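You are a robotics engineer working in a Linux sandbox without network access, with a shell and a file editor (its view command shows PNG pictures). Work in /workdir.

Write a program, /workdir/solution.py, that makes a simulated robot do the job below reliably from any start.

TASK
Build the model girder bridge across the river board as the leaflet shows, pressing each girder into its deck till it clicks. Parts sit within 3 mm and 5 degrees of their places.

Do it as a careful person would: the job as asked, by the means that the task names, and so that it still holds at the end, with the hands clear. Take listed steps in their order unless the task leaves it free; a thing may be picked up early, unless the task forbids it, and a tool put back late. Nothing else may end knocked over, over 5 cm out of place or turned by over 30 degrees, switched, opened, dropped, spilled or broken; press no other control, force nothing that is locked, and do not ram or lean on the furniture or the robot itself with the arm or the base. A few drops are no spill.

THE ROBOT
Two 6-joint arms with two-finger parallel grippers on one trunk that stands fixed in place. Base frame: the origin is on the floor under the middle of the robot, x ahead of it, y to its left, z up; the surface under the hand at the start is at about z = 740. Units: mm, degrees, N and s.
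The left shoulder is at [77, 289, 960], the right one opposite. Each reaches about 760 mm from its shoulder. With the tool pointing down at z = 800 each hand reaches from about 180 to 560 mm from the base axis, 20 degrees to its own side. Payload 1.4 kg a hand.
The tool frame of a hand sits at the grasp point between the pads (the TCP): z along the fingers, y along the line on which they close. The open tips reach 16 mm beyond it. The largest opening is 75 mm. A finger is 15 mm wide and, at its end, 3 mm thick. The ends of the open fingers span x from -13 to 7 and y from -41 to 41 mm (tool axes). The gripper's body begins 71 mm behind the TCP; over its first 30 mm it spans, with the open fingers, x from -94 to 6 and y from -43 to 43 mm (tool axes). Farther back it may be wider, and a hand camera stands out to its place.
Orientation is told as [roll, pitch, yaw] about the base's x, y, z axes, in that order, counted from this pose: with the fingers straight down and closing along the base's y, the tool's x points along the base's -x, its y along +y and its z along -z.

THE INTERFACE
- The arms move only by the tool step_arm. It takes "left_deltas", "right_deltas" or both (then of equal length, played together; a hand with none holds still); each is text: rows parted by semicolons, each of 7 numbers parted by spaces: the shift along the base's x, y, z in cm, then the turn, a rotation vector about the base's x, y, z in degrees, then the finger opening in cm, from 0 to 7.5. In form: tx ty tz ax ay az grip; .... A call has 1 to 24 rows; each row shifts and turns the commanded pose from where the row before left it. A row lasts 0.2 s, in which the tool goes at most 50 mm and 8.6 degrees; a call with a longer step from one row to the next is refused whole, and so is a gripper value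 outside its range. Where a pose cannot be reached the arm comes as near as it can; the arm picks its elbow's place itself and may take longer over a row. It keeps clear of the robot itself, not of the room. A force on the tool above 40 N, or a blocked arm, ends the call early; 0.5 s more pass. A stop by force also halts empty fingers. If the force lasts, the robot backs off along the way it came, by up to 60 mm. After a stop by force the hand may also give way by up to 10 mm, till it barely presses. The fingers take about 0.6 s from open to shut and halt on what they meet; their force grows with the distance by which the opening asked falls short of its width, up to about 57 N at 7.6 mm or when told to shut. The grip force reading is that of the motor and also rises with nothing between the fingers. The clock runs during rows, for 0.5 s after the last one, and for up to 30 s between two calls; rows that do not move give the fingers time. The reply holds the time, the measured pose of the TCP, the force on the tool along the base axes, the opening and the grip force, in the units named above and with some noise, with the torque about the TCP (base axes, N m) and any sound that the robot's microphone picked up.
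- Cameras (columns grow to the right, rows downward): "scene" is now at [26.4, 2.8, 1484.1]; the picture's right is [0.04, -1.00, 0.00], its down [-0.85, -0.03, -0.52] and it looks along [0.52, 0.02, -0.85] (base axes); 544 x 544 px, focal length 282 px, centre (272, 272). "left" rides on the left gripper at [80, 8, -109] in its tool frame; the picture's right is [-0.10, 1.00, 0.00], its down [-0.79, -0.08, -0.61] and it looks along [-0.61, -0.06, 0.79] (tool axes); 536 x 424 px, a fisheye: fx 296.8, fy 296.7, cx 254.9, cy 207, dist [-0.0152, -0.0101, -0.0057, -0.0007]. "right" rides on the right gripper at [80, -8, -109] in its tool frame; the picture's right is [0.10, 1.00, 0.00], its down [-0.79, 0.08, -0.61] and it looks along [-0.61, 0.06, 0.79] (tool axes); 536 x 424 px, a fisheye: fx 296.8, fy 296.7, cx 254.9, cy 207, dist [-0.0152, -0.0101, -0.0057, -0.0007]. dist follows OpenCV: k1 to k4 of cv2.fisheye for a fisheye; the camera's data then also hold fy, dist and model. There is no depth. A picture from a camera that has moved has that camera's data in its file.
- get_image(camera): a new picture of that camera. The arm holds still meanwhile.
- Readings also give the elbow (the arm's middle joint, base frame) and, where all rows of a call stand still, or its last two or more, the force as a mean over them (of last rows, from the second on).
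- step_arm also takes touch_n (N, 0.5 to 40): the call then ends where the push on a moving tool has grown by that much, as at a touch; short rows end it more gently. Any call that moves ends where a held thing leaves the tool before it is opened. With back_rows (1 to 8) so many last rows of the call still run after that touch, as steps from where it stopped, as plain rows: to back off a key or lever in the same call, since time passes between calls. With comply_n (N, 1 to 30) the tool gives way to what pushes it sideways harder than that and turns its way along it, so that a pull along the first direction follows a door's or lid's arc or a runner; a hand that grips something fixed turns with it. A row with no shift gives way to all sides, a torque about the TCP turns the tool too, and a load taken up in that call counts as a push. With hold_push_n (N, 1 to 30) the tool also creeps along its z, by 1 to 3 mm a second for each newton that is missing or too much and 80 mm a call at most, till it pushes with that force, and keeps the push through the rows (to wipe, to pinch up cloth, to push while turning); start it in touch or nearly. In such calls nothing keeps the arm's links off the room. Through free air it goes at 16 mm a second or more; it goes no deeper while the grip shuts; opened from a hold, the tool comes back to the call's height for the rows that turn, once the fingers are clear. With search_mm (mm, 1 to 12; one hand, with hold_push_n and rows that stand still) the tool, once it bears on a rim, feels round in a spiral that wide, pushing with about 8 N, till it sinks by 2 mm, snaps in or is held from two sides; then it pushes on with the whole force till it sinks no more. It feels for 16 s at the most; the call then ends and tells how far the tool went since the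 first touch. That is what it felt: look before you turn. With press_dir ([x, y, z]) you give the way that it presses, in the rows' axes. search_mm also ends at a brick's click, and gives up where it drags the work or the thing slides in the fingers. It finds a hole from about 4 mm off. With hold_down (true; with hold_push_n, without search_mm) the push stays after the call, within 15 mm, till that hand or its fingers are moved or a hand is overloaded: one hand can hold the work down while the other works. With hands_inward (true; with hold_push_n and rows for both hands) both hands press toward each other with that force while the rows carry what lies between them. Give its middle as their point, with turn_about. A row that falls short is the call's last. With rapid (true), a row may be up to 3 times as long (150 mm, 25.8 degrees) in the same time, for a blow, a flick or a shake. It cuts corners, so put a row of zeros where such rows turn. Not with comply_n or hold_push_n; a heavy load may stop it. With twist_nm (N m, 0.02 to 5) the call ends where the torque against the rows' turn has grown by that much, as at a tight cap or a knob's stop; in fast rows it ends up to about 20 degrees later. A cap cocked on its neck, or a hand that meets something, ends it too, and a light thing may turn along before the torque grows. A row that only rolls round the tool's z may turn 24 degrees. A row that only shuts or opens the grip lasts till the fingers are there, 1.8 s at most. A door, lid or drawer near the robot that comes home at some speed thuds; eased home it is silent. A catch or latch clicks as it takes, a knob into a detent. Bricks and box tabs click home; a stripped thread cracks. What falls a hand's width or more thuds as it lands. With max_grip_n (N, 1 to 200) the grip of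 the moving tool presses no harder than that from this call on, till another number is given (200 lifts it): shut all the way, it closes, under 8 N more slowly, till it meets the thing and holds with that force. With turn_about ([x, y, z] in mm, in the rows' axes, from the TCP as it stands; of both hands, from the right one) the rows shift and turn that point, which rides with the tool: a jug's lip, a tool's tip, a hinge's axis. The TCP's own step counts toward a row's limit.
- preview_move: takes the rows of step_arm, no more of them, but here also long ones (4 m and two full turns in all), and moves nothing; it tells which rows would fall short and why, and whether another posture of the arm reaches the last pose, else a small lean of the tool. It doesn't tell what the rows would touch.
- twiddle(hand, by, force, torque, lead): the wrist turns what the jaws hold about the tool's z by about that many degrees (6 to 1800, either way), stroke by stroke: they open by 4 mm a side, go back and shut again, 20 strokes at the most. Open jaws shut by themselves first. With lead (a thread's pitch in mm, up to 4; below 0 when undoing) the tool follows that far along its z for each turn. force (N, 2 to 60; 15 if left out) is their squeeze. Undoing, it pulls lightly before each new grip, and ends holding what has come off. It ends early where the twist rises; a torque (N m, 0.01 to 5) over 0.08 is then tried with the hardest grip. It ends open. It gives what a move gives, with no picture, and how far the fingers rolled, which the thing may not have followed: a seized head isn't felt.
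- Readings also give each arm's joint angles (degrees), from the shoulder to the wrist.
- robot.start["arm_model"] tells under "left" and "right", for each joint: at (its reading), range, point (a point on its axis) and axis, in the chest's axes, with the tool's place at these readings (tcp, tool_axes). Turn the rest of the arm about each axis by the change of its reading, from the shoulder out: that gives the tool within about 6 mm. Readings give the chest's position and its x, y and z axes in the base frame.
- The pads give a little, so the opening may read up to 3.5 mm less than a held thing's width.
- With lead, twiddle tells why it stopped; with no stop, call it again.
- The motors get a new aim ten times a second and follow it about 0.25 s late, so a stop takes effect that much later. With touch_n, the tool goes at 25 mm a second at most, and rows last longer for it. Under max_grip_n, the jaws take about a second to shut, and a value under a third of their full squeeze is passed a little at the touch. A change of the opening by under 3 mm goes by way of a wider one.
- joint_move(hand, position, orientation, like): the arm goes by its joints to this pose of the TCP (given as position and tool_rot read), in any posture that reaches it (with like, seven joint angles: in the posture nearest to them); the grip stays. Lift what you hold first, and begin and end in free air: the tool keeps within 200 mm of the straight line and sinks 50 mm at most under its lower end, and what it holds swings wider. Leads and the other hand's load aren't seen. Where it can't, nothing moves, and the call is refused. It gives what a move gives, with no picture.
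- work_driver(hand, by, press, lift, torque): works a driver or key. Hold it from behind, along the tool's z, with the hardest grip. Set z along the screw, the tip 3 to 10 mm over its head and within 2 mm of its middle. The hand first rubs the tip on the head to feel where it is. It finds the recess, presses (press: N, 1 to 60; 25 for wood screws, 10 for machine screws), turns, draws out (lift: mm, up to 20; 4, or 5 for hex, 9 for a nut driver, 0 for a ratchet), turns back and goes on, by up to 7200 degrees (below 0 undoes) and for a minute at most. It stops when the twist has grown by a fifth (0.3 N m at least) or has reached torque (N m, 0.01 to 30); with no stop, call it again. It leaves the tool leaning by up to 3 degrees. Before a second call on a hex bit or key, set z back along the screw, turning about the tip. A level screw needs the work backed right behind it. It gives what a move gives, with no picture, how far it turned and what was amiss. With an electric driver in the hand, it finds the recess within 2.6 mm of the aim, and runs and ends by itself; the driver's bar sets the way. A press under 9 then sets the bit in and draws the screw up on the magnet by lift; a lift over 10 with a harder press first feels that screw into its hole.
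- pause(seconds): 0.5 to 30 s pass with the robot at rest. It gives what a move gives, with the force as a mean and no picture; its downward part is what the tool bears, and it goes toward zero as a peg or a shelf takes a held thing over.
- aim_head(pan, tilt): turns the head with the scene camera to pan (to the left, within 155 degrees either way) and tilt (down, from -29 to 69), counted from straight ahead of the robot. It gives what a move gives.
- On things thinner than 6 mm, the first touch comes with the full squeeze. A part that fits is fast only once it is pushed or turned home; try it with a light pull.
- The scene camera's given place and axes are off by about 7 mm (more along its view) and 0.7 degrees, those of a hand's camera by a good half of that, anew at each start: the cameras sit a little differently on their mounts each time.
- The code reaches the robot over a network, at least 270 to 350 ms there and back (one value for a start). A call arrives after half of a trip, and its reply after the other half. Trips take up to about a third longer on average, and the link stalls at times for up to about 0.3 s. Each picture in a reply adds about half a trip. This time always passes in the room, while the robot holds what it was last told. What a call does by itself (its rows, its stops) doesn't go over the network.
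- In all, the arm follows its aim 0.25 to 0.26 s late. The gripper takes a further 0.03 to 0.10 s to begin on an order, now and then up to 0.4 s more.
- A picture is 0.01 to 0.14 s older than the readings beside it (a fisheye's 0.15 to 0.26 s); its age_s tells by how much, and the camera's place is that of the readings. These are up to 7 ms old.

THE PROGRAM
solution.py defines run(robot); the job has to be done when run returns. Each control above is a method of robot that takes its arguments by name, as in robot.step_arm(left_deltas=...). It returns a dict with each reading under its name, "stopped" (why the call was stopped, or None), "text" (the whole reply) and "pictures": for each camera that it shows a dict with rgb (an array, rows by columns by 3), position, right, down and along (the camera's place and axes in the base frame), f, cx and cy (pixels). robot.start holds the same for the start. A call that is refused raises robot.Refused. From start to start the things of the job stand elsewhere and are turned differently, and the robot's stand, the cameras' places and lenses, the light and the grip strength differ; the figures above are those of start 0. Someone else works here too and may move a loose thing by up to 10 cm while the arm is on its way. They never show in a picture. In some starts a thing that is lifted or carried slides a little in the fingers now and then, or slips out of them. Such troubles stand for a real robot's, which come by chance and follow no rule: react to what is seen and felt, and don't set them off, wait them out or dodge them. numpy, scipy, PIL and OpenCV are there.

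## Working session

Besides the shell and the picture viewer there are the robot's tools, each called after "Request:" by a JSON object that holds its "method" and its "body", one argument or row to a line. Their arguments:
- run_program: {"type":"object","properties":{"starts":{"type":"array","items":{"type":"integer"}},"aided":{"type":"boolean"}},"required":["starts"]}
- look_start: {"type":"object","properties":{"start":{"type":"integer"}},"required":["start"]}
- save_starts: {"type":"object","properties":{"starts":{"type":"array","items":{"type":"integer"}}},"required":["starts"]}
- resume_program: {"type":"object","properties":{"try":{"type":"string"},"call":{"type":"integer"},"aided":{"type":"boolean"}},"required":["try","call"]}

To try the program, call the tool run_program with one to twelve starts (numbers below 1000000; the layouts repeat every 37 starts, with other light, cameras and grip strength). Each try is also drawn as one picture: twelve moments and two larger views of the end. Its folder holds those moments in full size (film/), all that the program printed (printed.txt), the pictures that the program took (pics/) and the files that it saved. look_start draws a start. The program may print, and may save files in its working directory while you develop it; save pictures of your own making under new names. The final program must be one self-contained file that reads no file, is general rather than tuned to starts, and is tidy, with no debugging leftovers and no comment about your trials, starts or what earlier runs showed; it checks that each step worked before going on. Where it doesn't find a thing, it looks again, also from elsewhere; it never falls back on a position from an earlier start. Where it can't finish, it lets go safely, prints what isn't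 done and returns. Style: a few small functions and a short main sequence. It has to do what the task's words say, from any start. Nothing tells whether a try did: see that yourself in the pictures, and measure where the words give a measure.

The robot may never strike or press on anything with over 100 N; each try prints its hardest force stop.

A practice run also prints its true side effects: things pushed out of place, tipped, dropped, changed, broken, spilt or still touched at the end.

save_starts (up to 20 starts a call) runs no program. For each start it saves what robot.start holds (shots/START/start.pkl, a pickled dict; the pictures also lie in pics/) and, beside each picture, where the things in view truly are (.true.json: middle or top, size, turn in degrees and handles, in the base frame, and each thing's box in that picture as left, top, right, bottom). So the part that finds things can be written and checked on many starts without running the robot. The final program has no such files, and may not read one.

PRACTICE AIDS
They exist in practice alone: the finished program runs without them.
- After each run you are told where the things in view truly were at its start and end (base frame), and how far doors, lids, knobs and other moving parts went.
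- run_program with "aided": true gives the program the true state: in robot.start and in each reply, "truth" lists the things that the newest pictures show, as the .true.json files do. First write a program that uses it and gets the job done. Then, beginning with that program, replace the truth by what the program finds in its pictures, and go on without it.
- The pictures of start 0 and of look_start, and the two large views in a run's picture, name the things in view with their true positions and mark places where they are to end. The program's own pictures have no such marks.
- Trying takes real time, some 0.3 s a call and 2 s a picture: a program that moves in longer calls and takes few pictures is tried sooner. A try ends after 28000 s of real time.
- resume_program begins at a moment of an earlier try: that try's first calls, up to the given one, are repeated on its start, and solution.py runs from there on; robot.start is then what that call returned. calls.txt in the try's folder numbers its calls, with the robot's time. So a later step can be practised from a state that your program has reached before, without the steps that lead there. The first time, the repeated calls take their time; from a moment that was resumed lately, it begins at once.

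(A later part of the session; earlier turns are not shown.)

View /workdir/runs/029_start6/film.png

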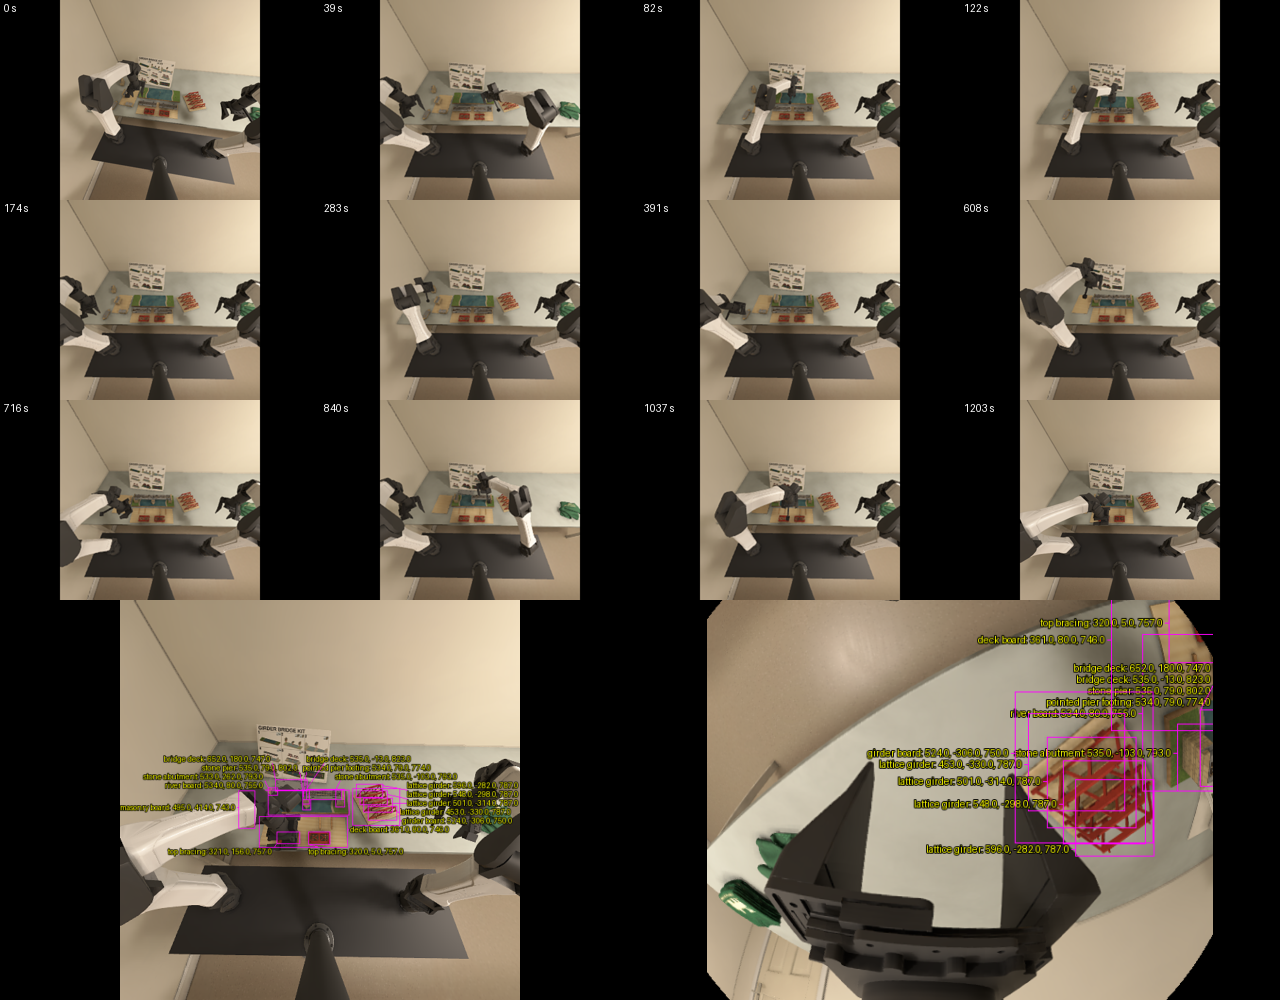

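```bash
cd /workdir && cat src/50_arms.py src/60_site.py src/65_seeing.py
```

```text
# ---------------------------------------------------------------- the arms

AXES = 'zyyyzx'
LINKS = (0, 0, 0), (20, 0, 0), (0, 0, 264), (245, 0, 60), (74, 0, 0), (0, 0, 0)
FLANGE = pose((166.3, 0, -44), spin('y', 90))
LIMITS = np.array([(-140, -80, -58, -83, -83, -113), (140, 110, 83, 83, 83, 113)])
STIFFNESS = np.array([5, 7, 7, .26, .27, .2]) * 1000
WOBBLE = np.array([.15, .2, .2, .35, .35, .35])


@lru_cache(64)
def chain(*joints):
    """The frames of the joints and of the tool, counted from the arm's foot."""
    frames = [np.eye(4)]
    for axis, link, angle in zip(AXES, LINKS, joints):
        frames.append(frames[-1] @ pose(link, spin(axis, angle)))
    return frames[1:] + [frames[-1] @ FLANGE]


def solve(tools):
    """The joint angles for tool poses counted from the arm's foot. Out of reach, the elbow is straight."""
    row_x, row_y, row_z, _ = np.moveaxis(tools @ inv(FLANGE), (-2, -1), (0, 1))
    pan = np.arctan2(row_y[3], row_x[3])
    ahead, aside = np.cos(pan) * row_x + np.sin(pan) * row_y, np.cos(pan) * row_y - np.sin(pan) * row_x
    pitch = np.arctan2(-row_z[0], ahead[0])
    out, up = ahead[3] - 20 - 74 * np.cos(pitch), row_z[3] + 74 * np.sin(pitch)
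    upper, fore = 264, np.hypot(245, 60)
    bend = np.arccos(np.clip((out ** 2 + up ** 2 - upper ** 2 - fore ** 2) / (2 * upper * fore), -1, 1))
    shoulder = np.arctan2(out, up) - np.arctan2(fore * np.sin(bend), upper + fore * np.cos(bend))
    elbow = bend - np.arctan2(245, 60)
    wrist = pitch - shoulder - elbow, np.arcsin(np.clip(aside[0], -1, 1)), np.arctan2(-aside[2], aside[1])
    return np.degrees(np.stack([pan, shoulder, elbow, *wrist], -1))


def feasible(joints):
    """Joint angles within what the arm can do. An elbow that is too straight is bent so that the hand only falls short."""
    excess = np.maximum(LIMITS[0, 2] - 3 - joints[..., 2:3], 0)
    return np.clip(joints + excess * (0, -.49, 1, -.51, 0, 0), LIMITS[0] - 3, LIMITS[1] + 3)


def stride(start, end, pace):
    """How many rows it takes from one pose to the other, at so many mm a row."""
    return (norm(gap(start, end).reshape(2, 3), axis=1) / (pace, 7.6)).max()


def clearance(points, bodies):
    """How far each set of points keeps from the table and from the bodies, up to 30 mm."""
    result = np.minimum(points[..., 2] - TABLE, 30)
    for body in bodies:
        result = np.minimum(result, distance(carry(inv(body.pose()), points), body.solids))
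    return result.min(-1)


def load_points(tools, points):
    return points @ tools[:, :3, :3].mT + tools[:, None, :3, 3]


def hand_points(tools, opening):
    """Points all over the hand, for each of the tool poses."""
    return load_points(tools, HAND_SKIN + HAND_JAWS * np.reshape(opening, (-1, 1, 1)))


def hand_room(tools, opening, bodies):
    """The clearance of the hand in each pose. Girders could pass between its points, so theirs are tried as well."""
    girders = np.vstack([np.zeros(3)] + [carry(body.pose(), body.points[::11]) for body in bodies if body.name == 'girder'])
    inside = distance((girders - tools[:, None, :3, 3]) @ tools[:, :3, :3], hand_shape(0)[12:]).min(1)
    return np.minimum(inside, clearance(hand_points(tools, opening), bodies))


class Arm(Frame):
    """The true pose of a hand: the joint readings plus the errors of the arm's mount and of its joints."""

    def __init__(self, world, robot, name, side):
        self.robot, self.name, self.side = robot, name, side
        self.foot = pose((60, 300 * side, 960))
        mount = Frame(world, None, self.foot, (4, 4, 4, 1.2, 1.2, 1.2))
        super().__init__(world, mount, np.zeros(18), np.r_[[2] * 6, WOBBLE, [.6] * 6])
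        self.hand = Body(world, 'hand', hand_shape(75), self)
        self.links = [Body(world, 'link', solids, self) for solids in link_shapes()]
        self.joints = self.held = self.other = None
        self.read(robot.start)
        self.rest, self.opening = self.joints, 75
        self.bracket = inv(self.foot @ chain(*self.joints)[-1]) @ camera_pose(robot.start['pictures'][name])
        self.camera = Camera(world, self, self.bracket, (3, 3, 4, .4, .4, .4))

    @staticmethod
    def blend(joints):
        """How the unknowns add up to each joint's error: a fixed part, a wandering one and one that goes with the roll."""
        roll = np.radians(joints[5])
        return np.hstack([np.eye(6), np.eye(6), np.kron([np.sin(roll), np.cos(roll)], np.eye(6)[:, 3:])])

    def frames(self):
        return self.parent.pose() @ chain(*self.joints + self.blend(self.joints) @ self.local)

    def pose(self):
        return self.frames()[-1]

    def screws(self):
        return np.array([adjoint(frame)[:, 3 + 'xyz'.index(axis)] for frame, axis in zip(self.frames(), AXES)]).T

    def motions(self):
        return self.screws() @ self.blend(self.joints)

    def correct(self, change):
        self.local = self.local + change

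    def note(self, reading):
        """Takes in a read tool pose. The farther the joints have gone, the less of their wandering is known."""
        joints = solve(inv(self.foot) @ reading)
        if self.joints is not None:
            travel = np.abs(joints - self.joints)
            kept, slot, cov = np.exp(-(travel + travel.mean()) / 20), self.slot[6:12], self.world.cov
            self.local = self.local * np.r_[np.ones(6), kept, np.ones(6)]
            cov[slot] *= kept[:, None]
            cov[:, slot] *= kept
            cov[slot, slot] += (1 - kept ** 2) * WOBBLE ** 2
        self.joints = joints

    def read(self, reply):
        self.note(pose(reply[self.name + '_position'], spin('xyz', reply[self.name + '_tool_rot']) @ DOWN))
        self.width, self.force = reply[self.name + '_grip_width'], np.array(reply[self.name + '_ft_force'])
        self.hand.solids, frames = hand_shape(round(self.width)), chain(*self.joints)
        for link, frame in zip(self.links, frames[2:]):
            link.local = inv(frames[-1]) @ frame

    def joints_for(self, tools):
        """The joint readings at which the tool truly has these poses."""
        joints = solve(inv(self.parent.pose()) @ tools)
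        roll = np.radians(joints[..., 5:])
        fixed, wandering, sine, cosine = np.split(self.local, (6, 12, 15))
        return joints - fixed - wandering - np.sin(roll) * np.r_[0, 0, 0, sine] - np.cos(roll) * np.r_[0, 0, 0, cosine]

    def margin(self, tools):
        joints = self.joints_for(tools)
        return np.minimum(joints - LIMITS[0], LIMITS[1] - joints).min(-1)

    def rows(self, tools):
        rows = [np.r_[gap(a, b), self.opening] / (10, 10, 10, 1, 1, 1, 10) for a, b in zip(tools, tools[1:])]
        return {self.name + '_deltas': ';'.join(' '.join(f'{value:.4f}' for value in row) for row in rows)}

    def play(self, way, **options):
        """Sends the command along a list of joint angles."""
        tools, way = [chain(*self.rest)[-1]], feasible(np.array(way))
        for start, end in zip([self.rest, *way], [*way, way[-1]]):
            count = int(stride(tools[-1], chain(*end)[-1], 45)) + 1
            tools += [chain(*joints)[-1] for joints in np.linspace(start, end, count + 1)[1:]]
        self.rest = way[-1]
        for first in range(0, len(tools) - 1, 24):
            reply = self.robot.step_arm(**self.rows(tools[first:first + 25]), **options)
            self.world.read(reply)
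            if reply['stopped'] or 'out of reach' in reply['text']:
                self.rest = self.joints
                raise Trouble(f'the {self.name} arm was {reply["stopped"] or "sent out of reach"}')

    def way(self, goal, count, arch=(0, 0, 0)):
        """Joint angles that ease from the present command to the goal, in an arch that keeps off the robot's body."""
        phase = np.pi * np.arange(count + 1)[:, None] / count
        joints = self.rest + (goal - self.rest) * (1 - np.cos(phase)) / 2
        tools = pose(np.sin(phase) * arch) @ np.array([chain(*each)[-1] for each in joints])
        tools[:, 0, 3] = np.maximum(tools[:, 0, 3], min(*tools[[0, -1], 0, 3], 340))
        return feasible(solve(tools[1:]))

    def go(self, goal, arch=(0, 0, 0), pace=40):
        goal = feasible(goal)
        tools = [chain(*joints)[-1] for joints in self.way(goal, 20, arch)]
        self.play(self.way(goal, int(21 * max(stride(a, b, pace) for a, b in zip(tools, tools[1:]))) + 1, arch))

    def reach(self, tool):
        """A short move that allows for the lag that the arm now has behind its command."""
        self.go(self.joints_for(tool) + self.rest - self.joints, pace=20)

    def relax(self):
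        """Takes the command back to where the arm is, so that it presses no more."""
        self.go(self.joints, pace=20)
        self.rest = self.joints

    def arrive(self):
        """Counts further moves from where the arm has come to rest. A wrist that was held up is first relaxed."""
        if np.abs(self.rest - self.joints)[3:].max() > 3.5:
            self.relax()
        self.rest = self.joints

    def feel(self):
        """Makes sure that the hand is free: the large joints bear no more than their friction."""
        if np.abs(self.strain(self.pose()[:3, 3], self.force)[:3]).max() > .65:
            raise Trouble(f'the {self.name} hand bears on something')

    def move(self, tool, within=2):
        """A short move through free air, repeated against sag and friction till the fingertips are there."""
        for _ in range(4):
            self.reach(tool)
            self.feel()
            miss = gap(self.pose(), tool)
            if norm(miss[:3]) + .7 * norm(miss[3:]) < within:
                break
        self.arrive()

    def slide(self, tool):
        """A straight move through free air."""
        start, change = self.pose(), gap(self.pose(), tool)
        count = int(norm(change[:3]) / 12) + 1
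        tools = [pose(start[:3, 3] + change[:3] * share, twist(change * share)[:3, :3] @ start[:3, :3])
                 for share in np.arange(1, count + 1) / count]
        self.play(self.joints_for(np.array(tools)) + self.rest - self.joints)
        self.feel()
        self.arrive()

    def obstacles(self):
        return self.world.obstacles() + [body for body in self.world.bodies() if body.parent is self.other]

    def lack(self, way):
        """By how much the hand and its load come nearer to things along a way than they should."""
        others, share, errors = self.obstacles(), np.linspace(0, 1, len(way)), self.blend(way[-1]) @ self.local
        load = carry(self.held.local, self.held.points[::3]) if self.held else np.zeros((1, 3))
        tools = self.parent.pose() @ np.array([chain(*joints + errors)[-1] for joints in way])
        rooms = np.minimum(hand_room(tools, max(self.width, self.opening), others), clearance(load_points(tools, load), others))
        wanted = np.minimum(22, np.minimum(rooms[0] + 80 * share, rooms[-1] + 80 - 80 * share))
        return (wanted - rooms).max()

    def passes(self, way):
        """Asks the robot whether it could follow a way."""
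        tools = [chain(*joints)[-1] for joints in [self.rest, *way]]
        return 'fall short' not in self.robot.preview_move(**self.rows(tools))['text']

    def arches(self, goal, lowest):
        """The arches toward a goal, the best first: the small ones that clear everything, then those that nearly do."""
        arches = grid((0, -50, -120, 60), (0, 90 * self.side), (0, 30, 60, 100, 150, 210))
        narrow = []
        for arch in arches[np.argsort(norm(arches, axis=1))] + (0, 0, lowest):
            narrow.append((self.lack(self.way(goal, 32, arch)), *arch))
            if narrow[-1][0] < 4:
                yield narrow.pop()[1:]
        yield from (arch for lack, *arch in sorted(narrow) if lack < 25)

    def swing(self, *tools):
        """A long move to the first of the poses to which there is a clear way."""
        for tool in tools:
            goal = feasible(self.joints_for(tool))
            for arch in itertools.islice(self.arches(goal, min(norm(gap(self.pose(), tool)[:3]) / 6, 40)), 6):
                if self.passes(self.way(goal, 24, arch)):
                    self.go(goal, arch)
                    self.arrive()
                    return
        raise Trouble(f'the {self.name} arm finds no way')

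    def grip(self, opening, force=200):
        self.opening = min(opening, 75)
        self.play([self.rest] * 4, max_grip_n=force)

    def grips(self, part, grasp):
        width = part.kind.widths[grasp]
        return max(width - 5, 1) < self.width < width + 3

    def holds(self):
        return bool(self.held) and self.grips(self.held, self.held.grasp)

    def strain(self, point, force):
        """How far the joints give way under a force that the hand exerts at a point."""
        screws = self.screws()
        return (np.degrees(screws[:3].T) + np.cross(screws[3:].T, point)) @ force / STIFFNESS
# ---------------------------------------------------------------- the parts and how they can be held

PAD = np.array([-2, 0, 8])
ACROSS, ALONG, UPRIGHT = spin('z', 90), np.eye(3), spin('x', 90)
BOARDS = 'river board', 'rack', 'tray'
MASONRY = 'abutment', 'footing', 'pier'


def tipped(axis, rise, angles=(90,)):
    return [pose((0, 0, rise), spin(axis, angle * sign)) for angle in angles for sign in SIGNS]


def peg_pinches(x, y, z, cost=6):
    return [((x, y, z + 12.5), spin('z', yaw), 6, cost) for yaw in range(0, 180, 30)]


def pinches(closing, width, cost, xs, ys, zs):
    """Places for the pads: the point between them, the turn that takes y to their line, the width and a cost."""
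    return [(point, closing, width, cost + norm(point[:2]) / 30) for point in grid(xs, ys, zs)]


def clashes(grasps, skin):
    """For each two grasps: a cost that grows as the gap between the pieces of the hands narrows, as they come and go."""
    ways = unit(np.delete(grid(*[range(-2, 3)] * 3), 62, 0)).astype(np.float32)
    pieces = HAND_SKIN[:, 2] >= -44, (HAND_SKIN[:, 2] <= -44) & (HAND_SKIN[:, 0] < 7), (HAND_SKIN[:, 2] < -90) & (HAND_SKIN[:, 0] > -15)
    sweep = np.maximum(-50 * grasps[:, :3, 2] @ ways.T, 0)
    reaches = [((skin[:, piece] @ ways.T).max(1) + sweep).astype(np.float32) for piece in pieces]
    room = -np.max([(one[:, None] + other[:, ::-1]).min(-1) for one in reaches for other in reaches], 0)
    return np.where(room > 8, np.maximum(22 - room, 0) / 2, np.inf)


class Kind:
    """A sort of part: its shape, how it can lie, how deep it goes onto its seat and all the ways to hold it."""

    def __init__(self, name, solids, depth, firm, loose=(), tumbles=(), turns=(0, 180)):
        self.name, self.solids, self.depth, self.tumbles, self.turns = name, solids, depth, tumbles, turns
        self.squeeze = 200 if name == 'girder' else 22
        self.level = TABLE + (0 if name in BOARDS else 10 if name in ('deck', 'bracing') else 3)
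        angles = grid(range(0, 360, 10), (0, 180))
        every = [*firm, *loose]
        tools = np.vstack([pose(point, closing @ spin('yz', angles)) @ pose(-PAD) for point, closing, *_ in every])
        widths, costs = np.repeat([pinch[2:] for pinch in every], len(angles), axis=0).T
        openings = np.minimum(widths + (9 if name in ('deck', 'bracing') else 14), 75)
        skin, points = hand_points(tools, openings), edge_points(solids, 5)[0]
        room = distance(skin, solids).min(1)
        for opening in set(openings):
            some = (room > .7) & (openings == opening)
            room[some] = np.minimum(room[some], distance(load_points(inv(tools[some]), points), hand_shape(opening)).min(1, initial=30))
        free, costs = room > .7, costs + 4 * np.maximum(3 - room, 0)
        self.grasps, self.widths, self.openings, self.costs = tools[free], widths[free], openings[free], costs[free]
        self.firm, self.doubts = np.flatnonzero(free) < len(firm) * len(angles), np.zeros((2, free.sum()))
        self.clash = clashes(self.grasps, skin[free])

    def nearest(self, tool, width):
        """The grasp of a width that is most like a tool pose."""
        unlike = norm((self.grasps - tool) * (40, 40, 40, 1), axis=(1, 2))
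        return np.where(self.widths == width, unlike, np.inf).argmin()


def kit():
    """The kinds of things, by name."""
    kinds = [
        Kind('river board', river_shape(), 0, peg_pinches(-22, 0, 20),
             pinches(spin('y', -15) @ ACROSS, 0, 0, [-88], [0], [18])),
        Kind('rack', rack_shape(), 0, pinches(ACROSS, 16.5, 0, (-75, -25, 25, 75), [0], [20])),
        Kind('tray', tray_shape(), 0, pinches(ALONG, 7, 0, [43], (-78, 78), [16])),
        Kind('abutment', abutment_shape(), 10, pinches(ALONG, 40, 0, (-22, 0, 22), [0], [42]),
             pinches(UPRIGHT, 56, 1, (-24, 24), [-10], [28]) + pinches(UPRIGHT, 66, 1, (-24, 24), [13], [33])
             + peg_pinches(0, -8, 56.5) + peg_pinches(0, -8, 57.4, 12), tipped('x', 20), [0]),
        Kind('footing', footing_shape(), 10, pinches(ALONG, 42, 0, (-20, 0, 20), [0], [15]),
             peg_pinches(-22, 0, 20) + peg_pinches(22, 0, 20)),
        Kind('pier', pier_shape(), 9, pinches(ALONG, 34, 0, (-18, 0, 18), [0], [25]),
             pinches(UPRIGHT, 36, 1, (-22, 22), [0], [18]) + peg_pinches(0, -8.7, 36) + peg_pinches(0, 8.7, 36),
             tipped('x', 17)),
        Kind('deck', deck_shape(), 9, pinches(ACROSS, 58, 0, [0], (-55, -15, 15, 55), [12.5])),
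        Kind('girder', girder_shape(), 8,
             pinches(ACROSS, 5, 0, [0], (-47, -24, 0, 24, 47), [67]) + pinches(UPRIGHT, 11, 8, [0], (-26, 26), [67.5]),
             pinches(ACROSS, 4.4, 2, [0], (-62, 62), [47]) + pinches(UPRIGHT, 65, 1, (-9.5, 9.5), (-20, 20), [40.5]),
             tipped('y', 2.5, (20, 45, 68, 90))),
        Kind('bracing', bracing_shape(), 8, pinches(ACROSS, 58, 0, [0], (-14, 0, 14), [11])
             + pinches(ALONG, 5.8, 6, [0], [0], [11]) + pinches(ACROSS, 9, 8, (-23.6, 23.6), (-24, 24), [11]))]
    return {kind.name: kind for kind in kinds}


class Part(Body):
    def __init__(self, world, kind):
        super().__init__(world, kind.name, kind.solids)
        self.kind, self.seated, self.clicked = kind, False, False
        self.grasp = self.tried = self.home = None

    def holder(self):
        return self.parent if isinstance(self.parent, Arm) else None

    def doubt_grasp(self):
        """Makes the grasp last tried, and those from about the same direction, less likely to be chosen."""
        if self.tried:
            side, grasp = self.tried
            self.kind.doubts[side] += 3 * (self.kind.grasps[:, :3, 2] @ self.kind.grasps[grasp, :3, 2] > .95)

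    def group(self):
        """The part with all that rides on it."""
        return [self] + [body for body in self.world.bodies() if body.parent is self]


class Site(World):
    """The robot and the kit on the table."""

    def __init__(self, robot):
        super().__init__()
        self.robot, self.mishaps = robot, 0
        self.arms = [Arm(self, robot, 'right', -1), Arm(self, robot, 'left', 1)]
        self.arms[1].other, self.arms[0].other = self.arms
        self.head = Camera(self, Frame(self, None, np.eye(4), np.zeros(6)), np.eye(4), (5, 5, 8, .5, .5, .5))
        counts = {'abutment': 2, 'deck': 2, 'girder': 4, 'bracing': 2}
        self.parts = {name: [Part(self, kind) for _ in range(counts.get(name, 1))] for name, kind in kit().items()}
        self.river, self.rack, self.tray = (self.parts[name][0] for name in BOARDS)
        self.stand = Body(self, 'stand', [block(0, 0, 342, 860, 790, 893, 'black')]
                          + [block(60, 300 * side, 130, 130, 890, 990, 'black') for side in SIGNS])
        self.leaflet = Body(self, 'leaflet', [block(220, 0, 200, 460, 0, 300, 'other')])
        self.leaflet.local, self.part = flat(700, 0, TABLE), self.river

    def read(self, reply):
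        self.part.clicked |= self.part.name == 'girder' and ('snap' in reply['text'] or 'click' in reply['text'])
        for arm in self.arms:
            arm.read(reply)

    def arm_at(self, y):
        return self.arms[int(y > 0)]

    def obstacles(self, *but):
        resting = [body for body in self.bodies() if not isinstance(body.parent, Arm) and body not in but]
        return resting + [self.stand, self.leaflet]
# ---------------------------------------------------------------- looking and finding

SIGHT = np.array([-.36, 0, .93])


def look(arm):
    """A view of a hand's camera. It is taken again if the hand had not yet come to rest."""
    for _ in range(3):
        picture = arm.robot.get_image(camera=arm.name)['pictures'][arm.name]
        if norm(gap(camera_pose(picture), arm.foot @ chain(*arm.joints)[-1] @ arm.bracket)[:3]) < 3.5:
            break
        arm.world.read(arm.robot.pause(seconds=.5))
    arm.camera.loosen((.03, .03, .03, .01, .01, .01))
    return View(picture, arm.camera, arm.hand.solids[:12])


def effort(arm, tools, back=50):
    """The cost of hand poses that can also be left upward and backward. It grows toward the joints' limits."""
    margin = np.min([arm.margin(each) for each in (tools, raised(tools, 30), backed(tools, back))], 0)
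    return np.where(margin > 0, 8 * np.exp(-np.abs(margin) / 7), np.inf)


def parked(arm):
    return norm(arm.pose()[:3, 3] - (270, 440 * arm.side, 975)) < 30


def park(arm):
    if not parked(arm):
        arm.swing(flat(270, 440 * arm.side, 975, 35 * arm.side) @ pose(turn=DOWN))


def make_way(arm):
    if not arm.other.held:
        park(arm.other)


def overviews(site):
    """Views of the head's camera in several directions, with the arms out of the way."""
    for arm in site.arms:
        park(arm)
    for pan, tilt in (0, 55), (15, 50), (-15, 60):
        site.robot.aim_head(pan=pan, tilt=tilt)
        picture = site.robot.get_image(camera='scene')['pictures']['scene']
        site.head.parent.local = camera_pose(picture)
        yield View(picture, site.head)


def obscurity(arm, tools, part):
    """From 0 to 2 for each hand pose: how edge-on its camera sees a part, plus how much of it the other arm hides."""
    points = carry(part.pose(), part.points[::len(part.points) // 24])
    sights = (tools @ arm.bracket)[:, None, :3, 3] - points
    lines = points[:, None] + sights[:, :, None] * np.linspace(.1, .8, 12)[:, None]
    hidden = clearance(lines, [arm.other.hand, *arm.other.links]) < 0
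    return 1 - np.abs(unit(sights) @ part.pose()[:3, 0]).mean(1) + hidden.mean(1)


def gaze(arm, point, way, lean=0, turn=0, held=None):
    """Turns a hand's camera on a point from some way off, with about the wished lean and turn. A mishap varies them."""
    make_way(arm)
    lean, turn = (lean, turn) + RANDOM.uniform(-1, 1, 2) * (25, 60) * bool(arm.world.mishaps)
    heading = np.degrees(np.arctan2(*(point - arm.foot[:3, 3])[1::-1]))
    leans, turns, ways = grid(range(-30, 60, 10), range(-90, 91, 15), way * np.array([1, 1.2, 1.5])).T
    tools = pose(point, spin('yz', np.c_[-leans, heading + turns]) @ DOWN) @ pose(-arm.bracket[:3, 3] - np.outer(ways, SIGHT))
    cost = effort(arm, tools) + np.abs(leans - lean) / 10 + np.abs(turns - turn) / 20 + 10 * ways / way
    cost += 30 - hand_room(tools, 75, arm.obstacles()) + np.maximum(860 - tools[:, 2, 3], 0)
    if held:
        cost += 15 * obscurity(arm, tools, held)
    if cost.min() == np.inf:
        raise Trouble('a place is out of sight')
    arm.opening = 75
    arm.swing(*tools[np.argsort(cost)[:min((cost < np.inf).sum(), 12):3]])
    return arm


def guesses(site, view, part, middle, radius, rests):
    """The likeliest places of a part near a point, by the colours that its faces would cover."""
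    shapes = [(inv(part.pose()) @ body.pose(), body.solids) for body in part.group()]
    faces = [(carry(local, points), normals @ local[:3, :3].T, paint)
             for local, solids in shapes for points, normals, paint in [face_points(solids, 400 // len(shapes))]]
    points, normals, paint = map(np.concatenate, zip(*faces))
    odds = view.odds([body for body in site.bodies() if body not in part.group() + [site.river]])

    def places(tries):
        return pose(np.c_[tries[:, :2], np.zeros(len(tries))], spin('z', tries[:, 2:3])) @ rests[tries[:, 3].astype(int)]

    def best(tries, count, blur):
        evidence = np.log(.1 + cv2.GaussianBlur(odds, (0, 0), blur))
        seen = (inv(view.place) @ places(tries)).astype(np.float32)
        spots = points.astype(np.float32) @ seen[:, :3, :3].mT + seen[:, None, :3, 3]
        facing = -(normals.astype(np.float32) @ seen[:, :3, :3].mT * spots).sum(-1) / norm(spots, axis=-1) ** 3
        score = (np.maximum(facing, 0) * evidence[(*view.index(view.pixels(spots)), paint)]).sum(1)
        tries, kept = tries[np.argsort(-score)], []
        while len(tries) and len(kept) < count:
            kept.append(tries[0])
            tries = tries[(np.abs(tries - tries[0]) > (15, 15, 25, .5)).any(1)]
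        return np.array(kept)

    offsets = np.linspace(-radius, radius, int(radius / 8) + 2)
    tries = grid(middle[0] + offsets, middle[1] + offsets, range(-80, 360 // len(part.kind.turns) - 80, 20), range(len(rests)))
    for count, spread in (40, 6), (20, 3), (12, 1.5):
        tries = best(tries, count, spread / 2)
        tries = np.vstack([tries] + [tries + RANDOM.normal(size=tries.shape) * (spread, spread, spread, 0) for _ in range(40)])
    return places(best(tries, 6, .7))


def has_room(site, part):
    """Whether a part, where it is thought to be, is clear of the things that are known."""
    others, points = site.obstacles(*part.group()), carry(part.pose(), part.points)
    shared = [(distance(carry(inv(other.pose()), points), other.solids) < 2).mean() for other in others if other.name == part.name]
    return max(shared, default=0) < .4 and clearance(points, others) > -8


def choose(site, view, part, options, least):
    """Fits a part to a view from each of the options (place, spread, trust) and keeps the best fit, if there is one."""
    before, best, state, holder = site.state(), 0, site.state(), part.holder()
    for place, spread, trust in options:
        if place is None:
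            part.loosen(spread)
        else:
            part.attach(holder, spread, place)
        merit = site.match(view, part.group(), least)
        merit -= (1 - trust) * (merit + 20)
        if merit > best and (place is None or holder or has_room(site, part)):
            best, state = merit, site.state()
        site.restore(before)
    site.restore(state)
    return bool(best > 0)


def stays(part):
    """The options that a part is where it was, or has slid a little on its support or between the pads."""
    normal = np.abs(part.local[1 if part.holder() else 2, :3])
    spread = np.r_[1.1 - normal, .1 + normal]
    return [(None, .1 * spread, 1), (None, 2 * spread, .9)] + [(None, 7 * spread, .8)] * (not part.seated)


def slips(site, view, part):
    """The options that a held part has slid far and turned, unless it still fits where it was."""
    state, spread = site.state(), stays(part)[-1][1]
    still = not part.holder() or site.match(view, [part], .3) > 0
    site.restore(state)
    changes = [] if still else grid((-13, 0, 13), [0], (-2, 11), (-14, 0, 14))
    return [(pose(PAD + change[:3], spin('y', change[3])) @ pose(-PAD) @ part.local, .6 * spread, .75) for change in changes]


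def see(site, view, part):
    """Brings the place of a part up to date. Tells whether it is about where it was thought to be."""
    least = .3 if part.parent or part.name in BOARDS else .35
    return choose(site, view, part, stays(part) + slips(site, view, part), least)


def find(site, view, part, middle, radius):
    """Looks for a part all over a region of a view. Tells whether it was found."""
    board = part.name in BOARDS
    by_water = not board and norm(site.river.pose()[:2, 3] - middle[:2]) < 240
    heights = (part.kind.level, TABLE + 20) if by_water or part.name == 'girder' else (part.kind.level,)
    spread = (4, 4, .5, .1, .1, 2) if board else [4] * 6
    options = stays(part) * part.known + [(part.pose(), spread, .8)] * (not part.known)
    for rests, trust in ([np.eye(4)], .8), (part.kind.tumbles, .7):
        rests = np.array([raised(rest, height) for rest in rests for height in heights])
        options += [(place, spread, trust) for place in guesses(site, view, part, middle, radius, rests)] if len(rests) else []
    return choose(site, view, part, options, .44)


def spot_tray(site):
    """Looks for the tray of the decks, before the river board. As parts may cover it, only its edges count."""
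    options = [(pose(site.river.pose()[:3, 3] - (way, 0, 0)), (15, 15, .5, .1, .1, 3), 1) for way in (170, 200, 230)]
    return any(choose(site, view, site.tray, options, .4) for view in overviews(site))


def middle_of(part):
    return carry(part.pose(), part.points.mean(0))


def gaze_at(site, part):
    middle = middle_of(part)
    view = look(gaze(site.arm_at(middle[1]), middle, 150 + np.ptp(part.points[:, 1]) / 2, 15))
    see(site, view, site.river)
    return view


def search(site, parts):
    """Looks for the unknown ones among the parts, ever farther from where they should be, and each find again from near."""
    missing = [part for part in parts if not part.known]
    spots = grid(range(260, 660, 95), range(-540, 620, 105))
    spots = missing and spots[np.argsort(norm(spots - middle_of(missing[0])[:2], axis=1))[:24]].tolist()
    for spot in spots:
        view = look(gaze(site.arm_at(spot[1]), np.r_[spot, TABLE + 10], 320))
        see(site, view, site.river)
        for part in missing:
            part.known = find(site, view, part, np.array(spot), 170)
        for part in [part for part in missing if part.known]:
            view, part.known = gaze_at(site, part), False
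            part.known = find(site, view, part, middle_of(part), 90)
        missing = [part for part in missing if not part.known]
        if not missing:
            return
```

```bash
cd /workdir && cat src/70_plan.py src/80_skills.py src/85_boards.py src/87_mishaps.py src/90_job.py
```

```text
# ---------------------------------------------------------------- planning

def hold_costs(site, part, places, back=50):
    """The cost of holding a part, for each arm, each of the places and each grasp."""
    tools = places[:, None] @ part.kind.grasps
    costs = np.array([effort(arm, tools, back) for arm in site.arms])
    costs += np.maximum(TABLE + 105 - (tools @ site.arms[0].bracket)[..., 2, 3], 0) / 8
    able = costs.min(0) < np.inf
    openings = np.broadcast_to(part.kind.openings, able.shape)[able]
    for way in 0, 40:
        room = hand_room(backed(tools[able], way), openings, site.obstacles(part))
        costs[:, able] += np.where(room > -3, 5 * np.exp(-np.abs(room) / 4) - 10 * np.minimum(room, 0), np.inf)
    return costs


def meeting_costs(site, part, places):
    """The same for a handover, where each wrist should keep to its own side."""
    wrists = backed(places[:, None] @ part.kind.grasps, 170)[..., 1, 3]
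    return hold_costs(site, part, places) + [np.maximum(90 - arm.side * wrists, 0) / 8 for arm in site.arms]


class Route:
    """The best ways to bring a part to its seat: straight, by a rest on the water, or from hand to hand.

    For each arm and grasp, `options` has the cost of the remaining way by each stop, and `onward` the least of them.
    """

    def __init__(self, site, part, base, seat):
        kind, river = part.kind, site.river.pose()
        seats = np.array([seat @ flat(0, 0, 0, turn) for turn in kind.turns])
        rests = np.array([flat(-20, y, 20, yaw) for y, yaw in grid((-90, 90), range(0, 360, 30))])[:24 * (kind.name in MASONRY)]
        turns = grid((0, -90, 90), range(0, 360, 30))
        meetings = pose((max(river[0, 3] - 150, 340), 0, 890), spin('yz', turns)) @ pose(-part.points.mean(0))
        self.stops = [(what, place) for what, places in (('seat', seats), ('rest', rests), ('meeting', meetings)) for place in places]
        seat = hold_costs(site, part, base.pose() @ seats, 25) + np.where(kind.firm, kind.doubts[:, None], np.inf)
        rest = hold_costs(site, part, river @ rests)
        meeting = meeting_costs(site, part, meetings) + np.abs(turns[:, :1]) / 30
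        self.onward = seat.min(1) + kind.costs
        for _ in range(2):
            retake = (rest + self.onward[:, None]).min((0, 2))[:, None]
            takeover = [[(kind.clash[:, cost < np.inf] + cost[cost < np.inf]).min(1, initial=np.inf) for cost in costs]
                        for costs in (meeting + self.onward[:, None])[::-1]]
            self.options = np.hstack([seat, rest + retake + 10, meeting + takeover + 12])
            self.onward = self.options.min(1) + kind.costs + kind.doubts
# ---------------------------------------------------------------- taking and placing

def check(site, eyes, *parts, wary=False, lenient=False):
    """Brings the places of the parts up to date by the given hands' cameras.

    If wary, it also looks round for loose parts. If lenient, they may be out of sight.
    """
    if any(arm.held and not arm.holds() for arm in site.arms):
        raise Trouble(f'the {site.part.name} slipped out of the fingers')
    views = [look(arm) for arm in eyes]
    for part in parts:
        before = part.pose()
        seen = [wary and not part.parent and find(site, view, part, middle_of(part), 110) or see(site, view, part)
                for view in views]
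        moved = norm(gap(before, part.pose())[:3]) > 20 and not part.holder()
        if moved or not (any(seen) or lenient or part.seated or part.parent is site.rack):
            raise Trouble(f'the {part.name} is not where it was')


def watch(part):
    """Brings the free hand to where its camera sees the held part from the side."""
    return gaze(part.parent.other, middle_of(part), 250, 30, held=part)


def cheapest(site, part, costs):
    """The arm and the grasp with the least cost."""
    if costs.min() == np.inf:
        raise Trouble(f'the {part.name} cannot be reached')
    side, grasp = part.tried = np.unravel_index(costs.argmin(), costs.shape)
    return site.arms[side], grasp


def guide(site, arm, part, grasp):
    """Guides the open hand onto a part by eye."""
    def tool(way):
        return backed(part.pose() @ part.kind.grasps[grasp], way)

    make_way(arm)
    arm.opening = part.kind.openings[grasp]
    arm.swing(tool(50))
    aims = [site.rack, part] if part.parent is site.rack else [part]
    check(site, [arm], *aims, wary=True)
    for way in 22, 0:
        arm.move(tool(way))
        check(site, [arm], *aims, lenient=not way or bool(part.parent))
    arm.move(tool(0))


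def pinch(site, arm, part, grasp):
    guide(site, arm, part, grasp)
    arm.grip(0, part.kind.squeeze)
    if not arm.grips(part, grasp):
        raise Trouble(f'the fingers missed the {part.name}')


def let_go(arm):
    """Opens the hand and draws it back."""
    arm.relax()
    arm.held = None
    arm.grip(arm.width + 16)
    tools = [backed(arm.pose(), way) for way in (55, 45, 35, 27)]
    arm.slide(next((tool for tool in tools if arm.margin(tool) > 0), tools[-1]))


def pick(site, part, costs):
    """Takes a part from where it lies, or from the other hand."""
    arm, grasp = cheapest(site, part, costs)
    pinch(site, arm, part, grasp)
    part.attach(arm, 1.5)
    arm.held, part.grasp = part, grasp
    if arm.other.held:
        let_go(arm.other)
    else:
        arm.slide(raised(arm.pose(), 28))
    if part.name != 'girder':
        check(site, [arm], part)


class Landing:
    """The setting down of a held part onto a place on a base."""

    def __init__(self, site, part, base, place, depth):
        self.site, self.part, self.base, self.place, self.depth = site, part, base, place, depth
        self.arm, self.eyes, self.aim = part.parent, [part.parent], np.zeros(2)

    def tool(self, height, aside=(0, 0), tilt=(0, 0)):
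        return self.base.pose() @ self.place @ pose((*self.aim + aside, height), spin('xy', tilt)) @ inv(self.part.local)

    def pushing(self, tool, force):
        """The command under which the part, at this tool pose, presses down with a force."""
        return self.arm.joints_for(tool) + self.arm.strain((tool @ self.part.local)[:3, 3], (0, 0, -force))

    def miss(self, eyes):
        """Looks how far the part is off its place."""
        check(self.site, eyes, *dict.fromkeys([self.site.river, self.base, self.part]))
        return gap(np.eye(4), inv(self.base.pose() @ self.place) @ self.part.pose())

    def approach(self):
        make_way(self.arm)
        self.arm.swing(self.tool(self.depth + 22))
        if self.part.name not in MASONRY:
            self.eyes.insert(0, watch(self.part))
        check(self.site, self.eyes[:1], self.site.river, self.part, wary=True)

    def hover(self, height, *slant):
        self.arm.slide(self.tool(height + 8, *slant))
        self.miss(self.eyes)
        tool = self.tool(0)[None]
        if min(self.arm.margin(tool), hand_room(tool, self.arm.width, self.site.obstacles())) < -5:
            raise Trouble(f'the {self.part.name} has turned in the fingers')
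        for above in 4.5, 2, 0:
            self.arm.move(self.tool(height + above, *slant), 99)

    def lower(self):
        self.hover(self.depth + 1.5)
        self.arm.go(self.arm.joints_for(self.tool(-4)), pace=3)

    def feed(self, side):
        """Lowers a girder lightly: straight, or tilted to a side and drawn along till its tabs catch in their slots."""
        side = max(side, -side, key=lambda sign: min(self.arm.margin(self.tool(self.depth + 12, tilt=(0, 5 * sign))), 5))
        ahead = abs(side) * np.sign(self.part.local[2, 1])
        drag, tilt = 2 * np.array([side, ahead]), np.array([-2.5 * ahead, 5 * side])
        low = self.depth + 2.4 * abs(side)
        self.hover(low + 1.5, -drag, tilt)
        tools = (self.tool(low, -drag, tilt), self.tool(low - 1, 1.5 * drag, tilt),
                 self.tool(self.depth - 2, 1.5 * drag, tilt * (0, 1)), self.tool(self.depth - 3))
        keys = [self.arm.rest] + [self.pushing(tool, 1.7) for tool in tools]
        self.arm.play(np.vstack([np.linspace(a, b, 4 + 2 * abs(side))[1:] for a, b in zip(keys, keys[1:])]))

    def press(self):
        """Presses a girder down, harder and harder, till it clicks or is seen to be all the way down."""
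        self.aim = np.zeros(2)
        for force in 3, 7, 14:
            if not self.part.clicked:
                self.arm.go(self.pushing(self.tool(0), force), pace=5)
        self.part.clicked = self.part.clicked or self.miss(self.eyes[:1])[2] < 1.8

    def settle(self, attempt):
        """One try at getting the part all the way down. A miss shifts the aim of the next."""
        girder = self.part.name == 'girder'
        side = (0, 1, 0, -1)[attempt % 4] * girder
        self.feed(side) if girder else self.lower()
        miss = np.zeros(6) if self.part.clicked else self.miss(self.eyes[:1])
        if girder and miss[2] < self.depth - .5:
            self.press()
        elif not side:
            self.aim = np.clip(.6 * (self.aim - miss[:2]), -1.5, 1.5)
        self.arm.relax()
        return self.part.clicked if girder else miss[2] < 2.5

    def release(self):
        """Lets go, and makes sure that the part has stayed behind."""
        arm, part, hold = self.arm, self.part, self.part.local
        part.attach(self.site.river, 1)
        let_go(arm)
        try:
            self.miss(self.eyes[:1])
        except Trouble:
            arm.grip(0, part.kind.squeeze)
            if arm.grips(part, part.grasp):
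                arm.held = part
                part.attach(arm, 3, hold)
            raise


def set_down(site, part, base, place, depth):
    landing = Landing(site, part, base, place, depth)
    landing.approach()
    if not any(landing.settle(attempt) for attempt in range(10)):
        raise Trouble(f'the {part.name} does not go onto its place')
    landing.release()


def hand_over(site, part, route, place):
    giver = part.parent
    make_way(giver)
    giver.swing(place @ inv(part.local))
    check(site, [watch(part)], part)
    costs = meeting_costs(site, part, part.pose()[None])[:, 0] + route.onward + part.kind.clash[part.grasp]
    costs[site.arms.index(giver)] = np.inf
    pick(site, part, costs)


def filled(site, name, base, seat):
    """Whether a part sits right on a seat. If so, it counts as built in from now on."""
    for part in site.parts[name]:
        for turn in part.kind.turns:
            place = base.pose() @ seat @ flat(0, 0, 0, turn)
            miss = gap(place, part.pose())
            near = norm(miss[:2]) < 4.5 and abs(miss[2]) < 2.7 + 3 * part.clicked and norm(miss[3:]) < 4
            if near and part.known and not part.holder() and (part.clicked or name != 'girder'):
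                part.attach(site.river, .3, inv(site.river.pose()) @ place)
                part.seated = True
                return True
    return False


def install(site, name, base, seat):
    """Brings the handiest part of a kind to a seat on a base."""
    def pick_costs(part):
        return hold_costs(site, part, part.pose()[None])[:, 0] + route.onward

    if not any(arm.held for arm in site.arms):
        search(site, site.parts[name])
    if filled(site, name, base, seat):
        return
    parts = [part for part in site.parts[name] if part.known and not (part.seated or part.clicked)]
    if not parts:
        raise Trouble(f'no {name} was found')
    route = Route(site, parts[0], base, seat)
    site.part = part = min(parts, key=lambda part: -1 if part.holder() else pick_costs(part).min())
    if part.parent is site.rack and pick_costs(part).min() > route.onward.min() + 35:
        shift(site, site.rack, max(site.rack.pose()[0, 3] - 28, 400))
        site.part = part
    for _ in range(5):
        if not part.holder():
            pick(site, part, pick_costs(part))
        part.grasp = part.kind.nearest(inv(part.local), part.kind.widths[part.grasp])
        stop, place = route.stops[route.options[site.arms.index(part.parent), :, part.grasp].argmin()]
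        if stop == 'meeting':
            hand_over(site, part, route, place)
        elif stop == 'rest':
            set_down(site, part, site.river, place, 0)
            part.attach(None, 1)
        else:
            set_down(site, part, base, place, part.kind.depth)
            break
    if not filled(site, name, base, seat):
        raise Trouble(f'the {name} does not sit right')
# ---------------------------------------------------------------- moving the boards

def drag(site, arm, board, goal):
    """Slides a board along x step by step, with a force that grows while it sticks."""
    start, way, force = arm.pose(), np.sign(goal - board.pose()[0, 3]), 1.5
    for _ in range(40):
        before, step = arm.pose(), min(way * (goal - board.pose()[0, 3]), 9 - 3 * way)
        if step < 2.5:
            return
        tool = pose((before[0, 3] - start[0, 3] + way * step, 0, 0)) @ start
        arm.go(arm.joints_for(tool) + arm.strain(before[:3, 3], force * np.array([way, 0, .25 * (way > 0)])), pace=20)
        moved = gap(before, arm.pose())[:3] * (1, 1, 0)
        force = min(force + 1.5 * (way * moved[0] < step / 2), 17)
        board.local = pose(moved) @ board.local
        board.loosen((2, 2, 0, 0, 0, .5))
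        check(site, [arm], board)


def shift(site, board, *goals):
    """Slides a board to each of the goals in turn. It is held by a peg or a rail, or else pushed at its side."""
    kind, site.part, way = board.kind, board, goals[0] - board.pose()[0, 3]
    costs = hold_costs(site, board, board.pose()[None])[:, 0] + kind.costs + kind.doubts
    costs += [effort(arm, pose((way, 0, 0)) @ board.pose() @ kind.grasps) for arm in site.arms]
    costs += 30 - clearance(load_points(raised(board.pose(), 55) @ kind.grasps, PAD[None]), board.group()[1:])
    if board is site.river:
        costs += np.where(kind.firm == (way < 0), 5 * np.abs(kind.grasps[:, 0, 1]) + 3 * kind.grasps[:, 2, 2], np.inf)
    arm, grasp = cheapest(site, board, costs)
    (pinch if kind.firm[grasp] else guide)(site, arm, board, grasp)
    for goal in goals:
        drag(site, arm, board, goal)
    let_go(arm)
    if abs(board.pose()[0, 3] - goals[-1]) > 14:
        raise Trouble(f'the {board.name} does not slide')


def river_limit(site):
    """The farthest x of the river board at which each arm still reaches the far girder of its own span."""
    girder, home = site.parts['girder'][0], site.river.home
    for x in range(556, 520, -3):
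        seats = pose((x - home[0, 3], 0, 0)) @ home @ [flat(23.5, 92 * side, 78) for side in SIGNS]
        costs = (hold_costs(site, girder, seats, 25) + girder.kind.costs)[..., girder.kind.firm].min(-1)
        if costs.diagonal().max() < 6 or x < home[0, 3] - 82:
            break
    return x


def draw_near(site, board, wish, limit):
    """Draws a far board toward the wished x, and a little back again to leave room beside it.

    It goes no farther from its place than it may stay, unless it would then lie beyond the limit.
    """
    if board.known:
        goal = min(max(board.home[0, 3] - 38, wish), limit)
        if board.pose()[0, 3] > min(goal + 12, limit + 3):
            shift(site, board, goal - 17, goal)


def put_back(site, board):
    """Slides a board back if it lies too far before the place where it was found."""
    if board.home is not None:
        board.known = spot_tray(site) if board is site.tray else relocate(site, board)
        search(site, [board])
        if board.known and board.pose()[0, 3] < board.home[0, 3] - 43:
            shift(site, board, board.home[0, 3] - 28)
# ---------------------------------------------------------------- mishaps

def relocate(site, part):
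    part.attach(None, 2)
    part.known = find(site, gaze_at(site, part), part, middle_of(part), 120) or part is site.river
    return part.known


def give_up_rack(site):
    """Without the rack, its girders have to be looked for one by one."""
    for girder in site.rack.group()[1:]:
        girder.attach(None, 2)
        girder.known = False


def lay_aside(site, arm):
    """Puts the held part down on a free spot nearby."""
    points = carry(arm.held.pose(), arm.held.points[::3])
    shifts = grid(range(-200, 1, 40), range(-160, 161, 40), [TABLE + 14 - points[:, 2].min()])
    tools = pose(shifts) @ arm.pose()
    room = np.minimum(hand_room(tools, arm.width, site.obstacles()), clearance(points + shifts[:, None], site.obstacles()))
    tool = tools[(effort(arm, tools) - room + norm(shifts, axis=1) / 100).argmin()]
    arm.swing(raised(tool, 30))
    arm.slide(raised(tool, -8))
    let_go(arm)


def recover(site):
    """Brings the hands clear after a mishap and looks for the part in work.

    If a hand still holds it, it is only lifted; after several mishaps in a row it is put down, to be taken anew.
    """
    part = site.part
    part.doubt_grasp()
    for arm in site.arms:
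        if arm.opening < 75 and (part.clicked or not arm.holds()):
            let_go(arm)
    for arm in site.arms:
        if arm.held:
            arm.relax()
            with suppress(Trouble):
                arm.slide(raised(arm.pose(), 25))
            if site.mishaps % 5:
                return
            lay_aside(site, arm)
    if site.rack in (part, part.parent) and not relocate(site, site.rack):
        give_up_rack(site)
    elif not (part.seated or part.parent is site.rack and see(site, gaze_at(site, part), part)):
        relocate(site, part)


def persist(site, action, *jobs):
    """Does an action for each job. After a mishap it recovers and tries again, with empty hands on another job first."""
    waiting = list(jobs)
    while waiting:
        try:
            if site.mishaps:
                recover(site)
                if not any(arm.held for arm in site.arms):
                    waiting.append(waiting.pop(0))
            action(site, *waiting[0])
            waiting, site.mishaps = waiting[1:], 0
        except Trouble as trouble:
            site.mishaps += 1
            if site.mishaps > 14:
                raise
            print(f'Trying again: {trouble}.')


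def withdraw(site):
    """Empties both hands and takes them away from the work."""
    for arm in site.arms:
        with suppress(Trouble):
            if arm.holds() and not arm.held.clicked:
                lay_aside(site, arm)
        with suppress(Trouble):
            if arm.held or arm.opening == 0:
                let_go(arm)
            park(arm)
# ---------------------------------------------------------------- the job

def get_bearings(site):
    """Measures where each camera sits on its hand, finds the boards, and learns each arm's errors from the river board."""
    river = site.river
    for arm in site.arms:
        site.match(View(site.robot.start['pictures'][arm.name], arm.camera), [arm.hand], .2)
        arm.camera.tint = None
    river.known = any(find(site, view, river, (550, 0), 200) for view in overviews(site))
    if not river.known:
        raise Trouble('the river board was not found')
    site.leaflet.local = pose(river.pose()[:3, 3])
    for arm in site.arms:
        for y, way, lean, turn in (40, 330, 10, 0), (150, 220, 10, -50), (150, 220, 10, 50), (90, 200, 40, 0):
            see(site, look(gaze(arm, carry(river.pose(), (0, y * arm.side, 20)), way, lean, turn)), river)
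    river.home = river.pose()
    if spot_tray(site):
        site.tray.home = site.tray.pose()


def survey(site, names, x, y):
    """Finds the loose parts of some kinds, starting where the kit keeps them beside the river board."""
    parts = [part for name in names for part in site.parts[name] if not part.known]
    for part in parts:
        part.local = site.river.home @ pose((x, y, 0))
    search(site, parts)


def find_rack(site):
    for x, girder in zip((-75, -25, 25, 75), site.parts['girder']):
        girder.attach(site.rack, (.5, 2, .3, .2, 1.5, .3), flat(x, 0, 7))
        girder.known = True
    survey(site, ['rack'], -100, -370)
    if site.rack.known:
        site.rack.home = site.rack.pose()
    else:
        give_up_rack(site)


def inspect(site):
    """Looks over the whole bridge with both hands."""
    unseen = [part for parts in site.parts.values() for part in parts if part.seated]
    for arm in site.arms:
        for y, lean in (50, 45), (140, 20):
            view = look(gaze(arm, carry(site.river.pose(), (0, y * arm.side, 90)), 260, lean))
            see(site, view, site.river)
            unseen = [part for part in unseen if not see(site, view, part)]
    if unseen:
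        raise Trouble(f'the {unseen[0].name} is not seen in its place')


def build(site):
    """The steps of the leaflet: abutments and footing, pier, decks, far girders, near girders, bracings."""
    def girders(x):
        return [('girder', deck, flat(x * np.sign(deck.local[0, 0]), 0, 2)) for deck in decks]

    river, rack = site.river, site.rack
    persist(site, draw_near, (river, 535, river_limit(site)))
    persist(site, find_rack, ())
    persist(site, survey, (['deck', 'bracing'], -200, 0), (MASONRY, -130, 370))
    persist(site, install, ('abutment', river, flat(0, -182.6, 20, 180)), ('abutment', river, flat(0, 182.6, 20)),
            ('footing', river, flat(0, 0, 20)))
    persist(site, install, ('pier', river, flat(0, 0, 40)))
    persist(site, install, *[('deck', river, flat(0, 92 * sign, 76)) for sign in SIGNS])
    decks = sorted(site.parts['deck'], key=lambda deck: -deck.pose()[:2, 3] @ (1, .05))
    persist(site, install, *girders(23.5))
    persist(site, draw_near, (rack, 475, 483))
    persist(site, install, *girders(-23.5))
    persist(site, install, *[('bracing', deck, flat(0, 0, 75)) for deck in decks])
    persist(site, put_back, [rack], [river])
    persist(site, put_back, [site.tray])


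def run(robot):
    site = Site(robot)
    try:
        get_bearings(site)
        build(site)
        inspect(site)
        print('The bridge is built.')
    except (Trouble, robot.Refused) as trouble:
        missing = [part.name for name, parts in site.parts.items() for part in parts if not (part.seated or name in BOARDS)]
        print(f'Stopped, as {trouble}. Not yet built in: {", ".join(missing) or "nothing"}.')
    finally:
        withdraw(site)
```

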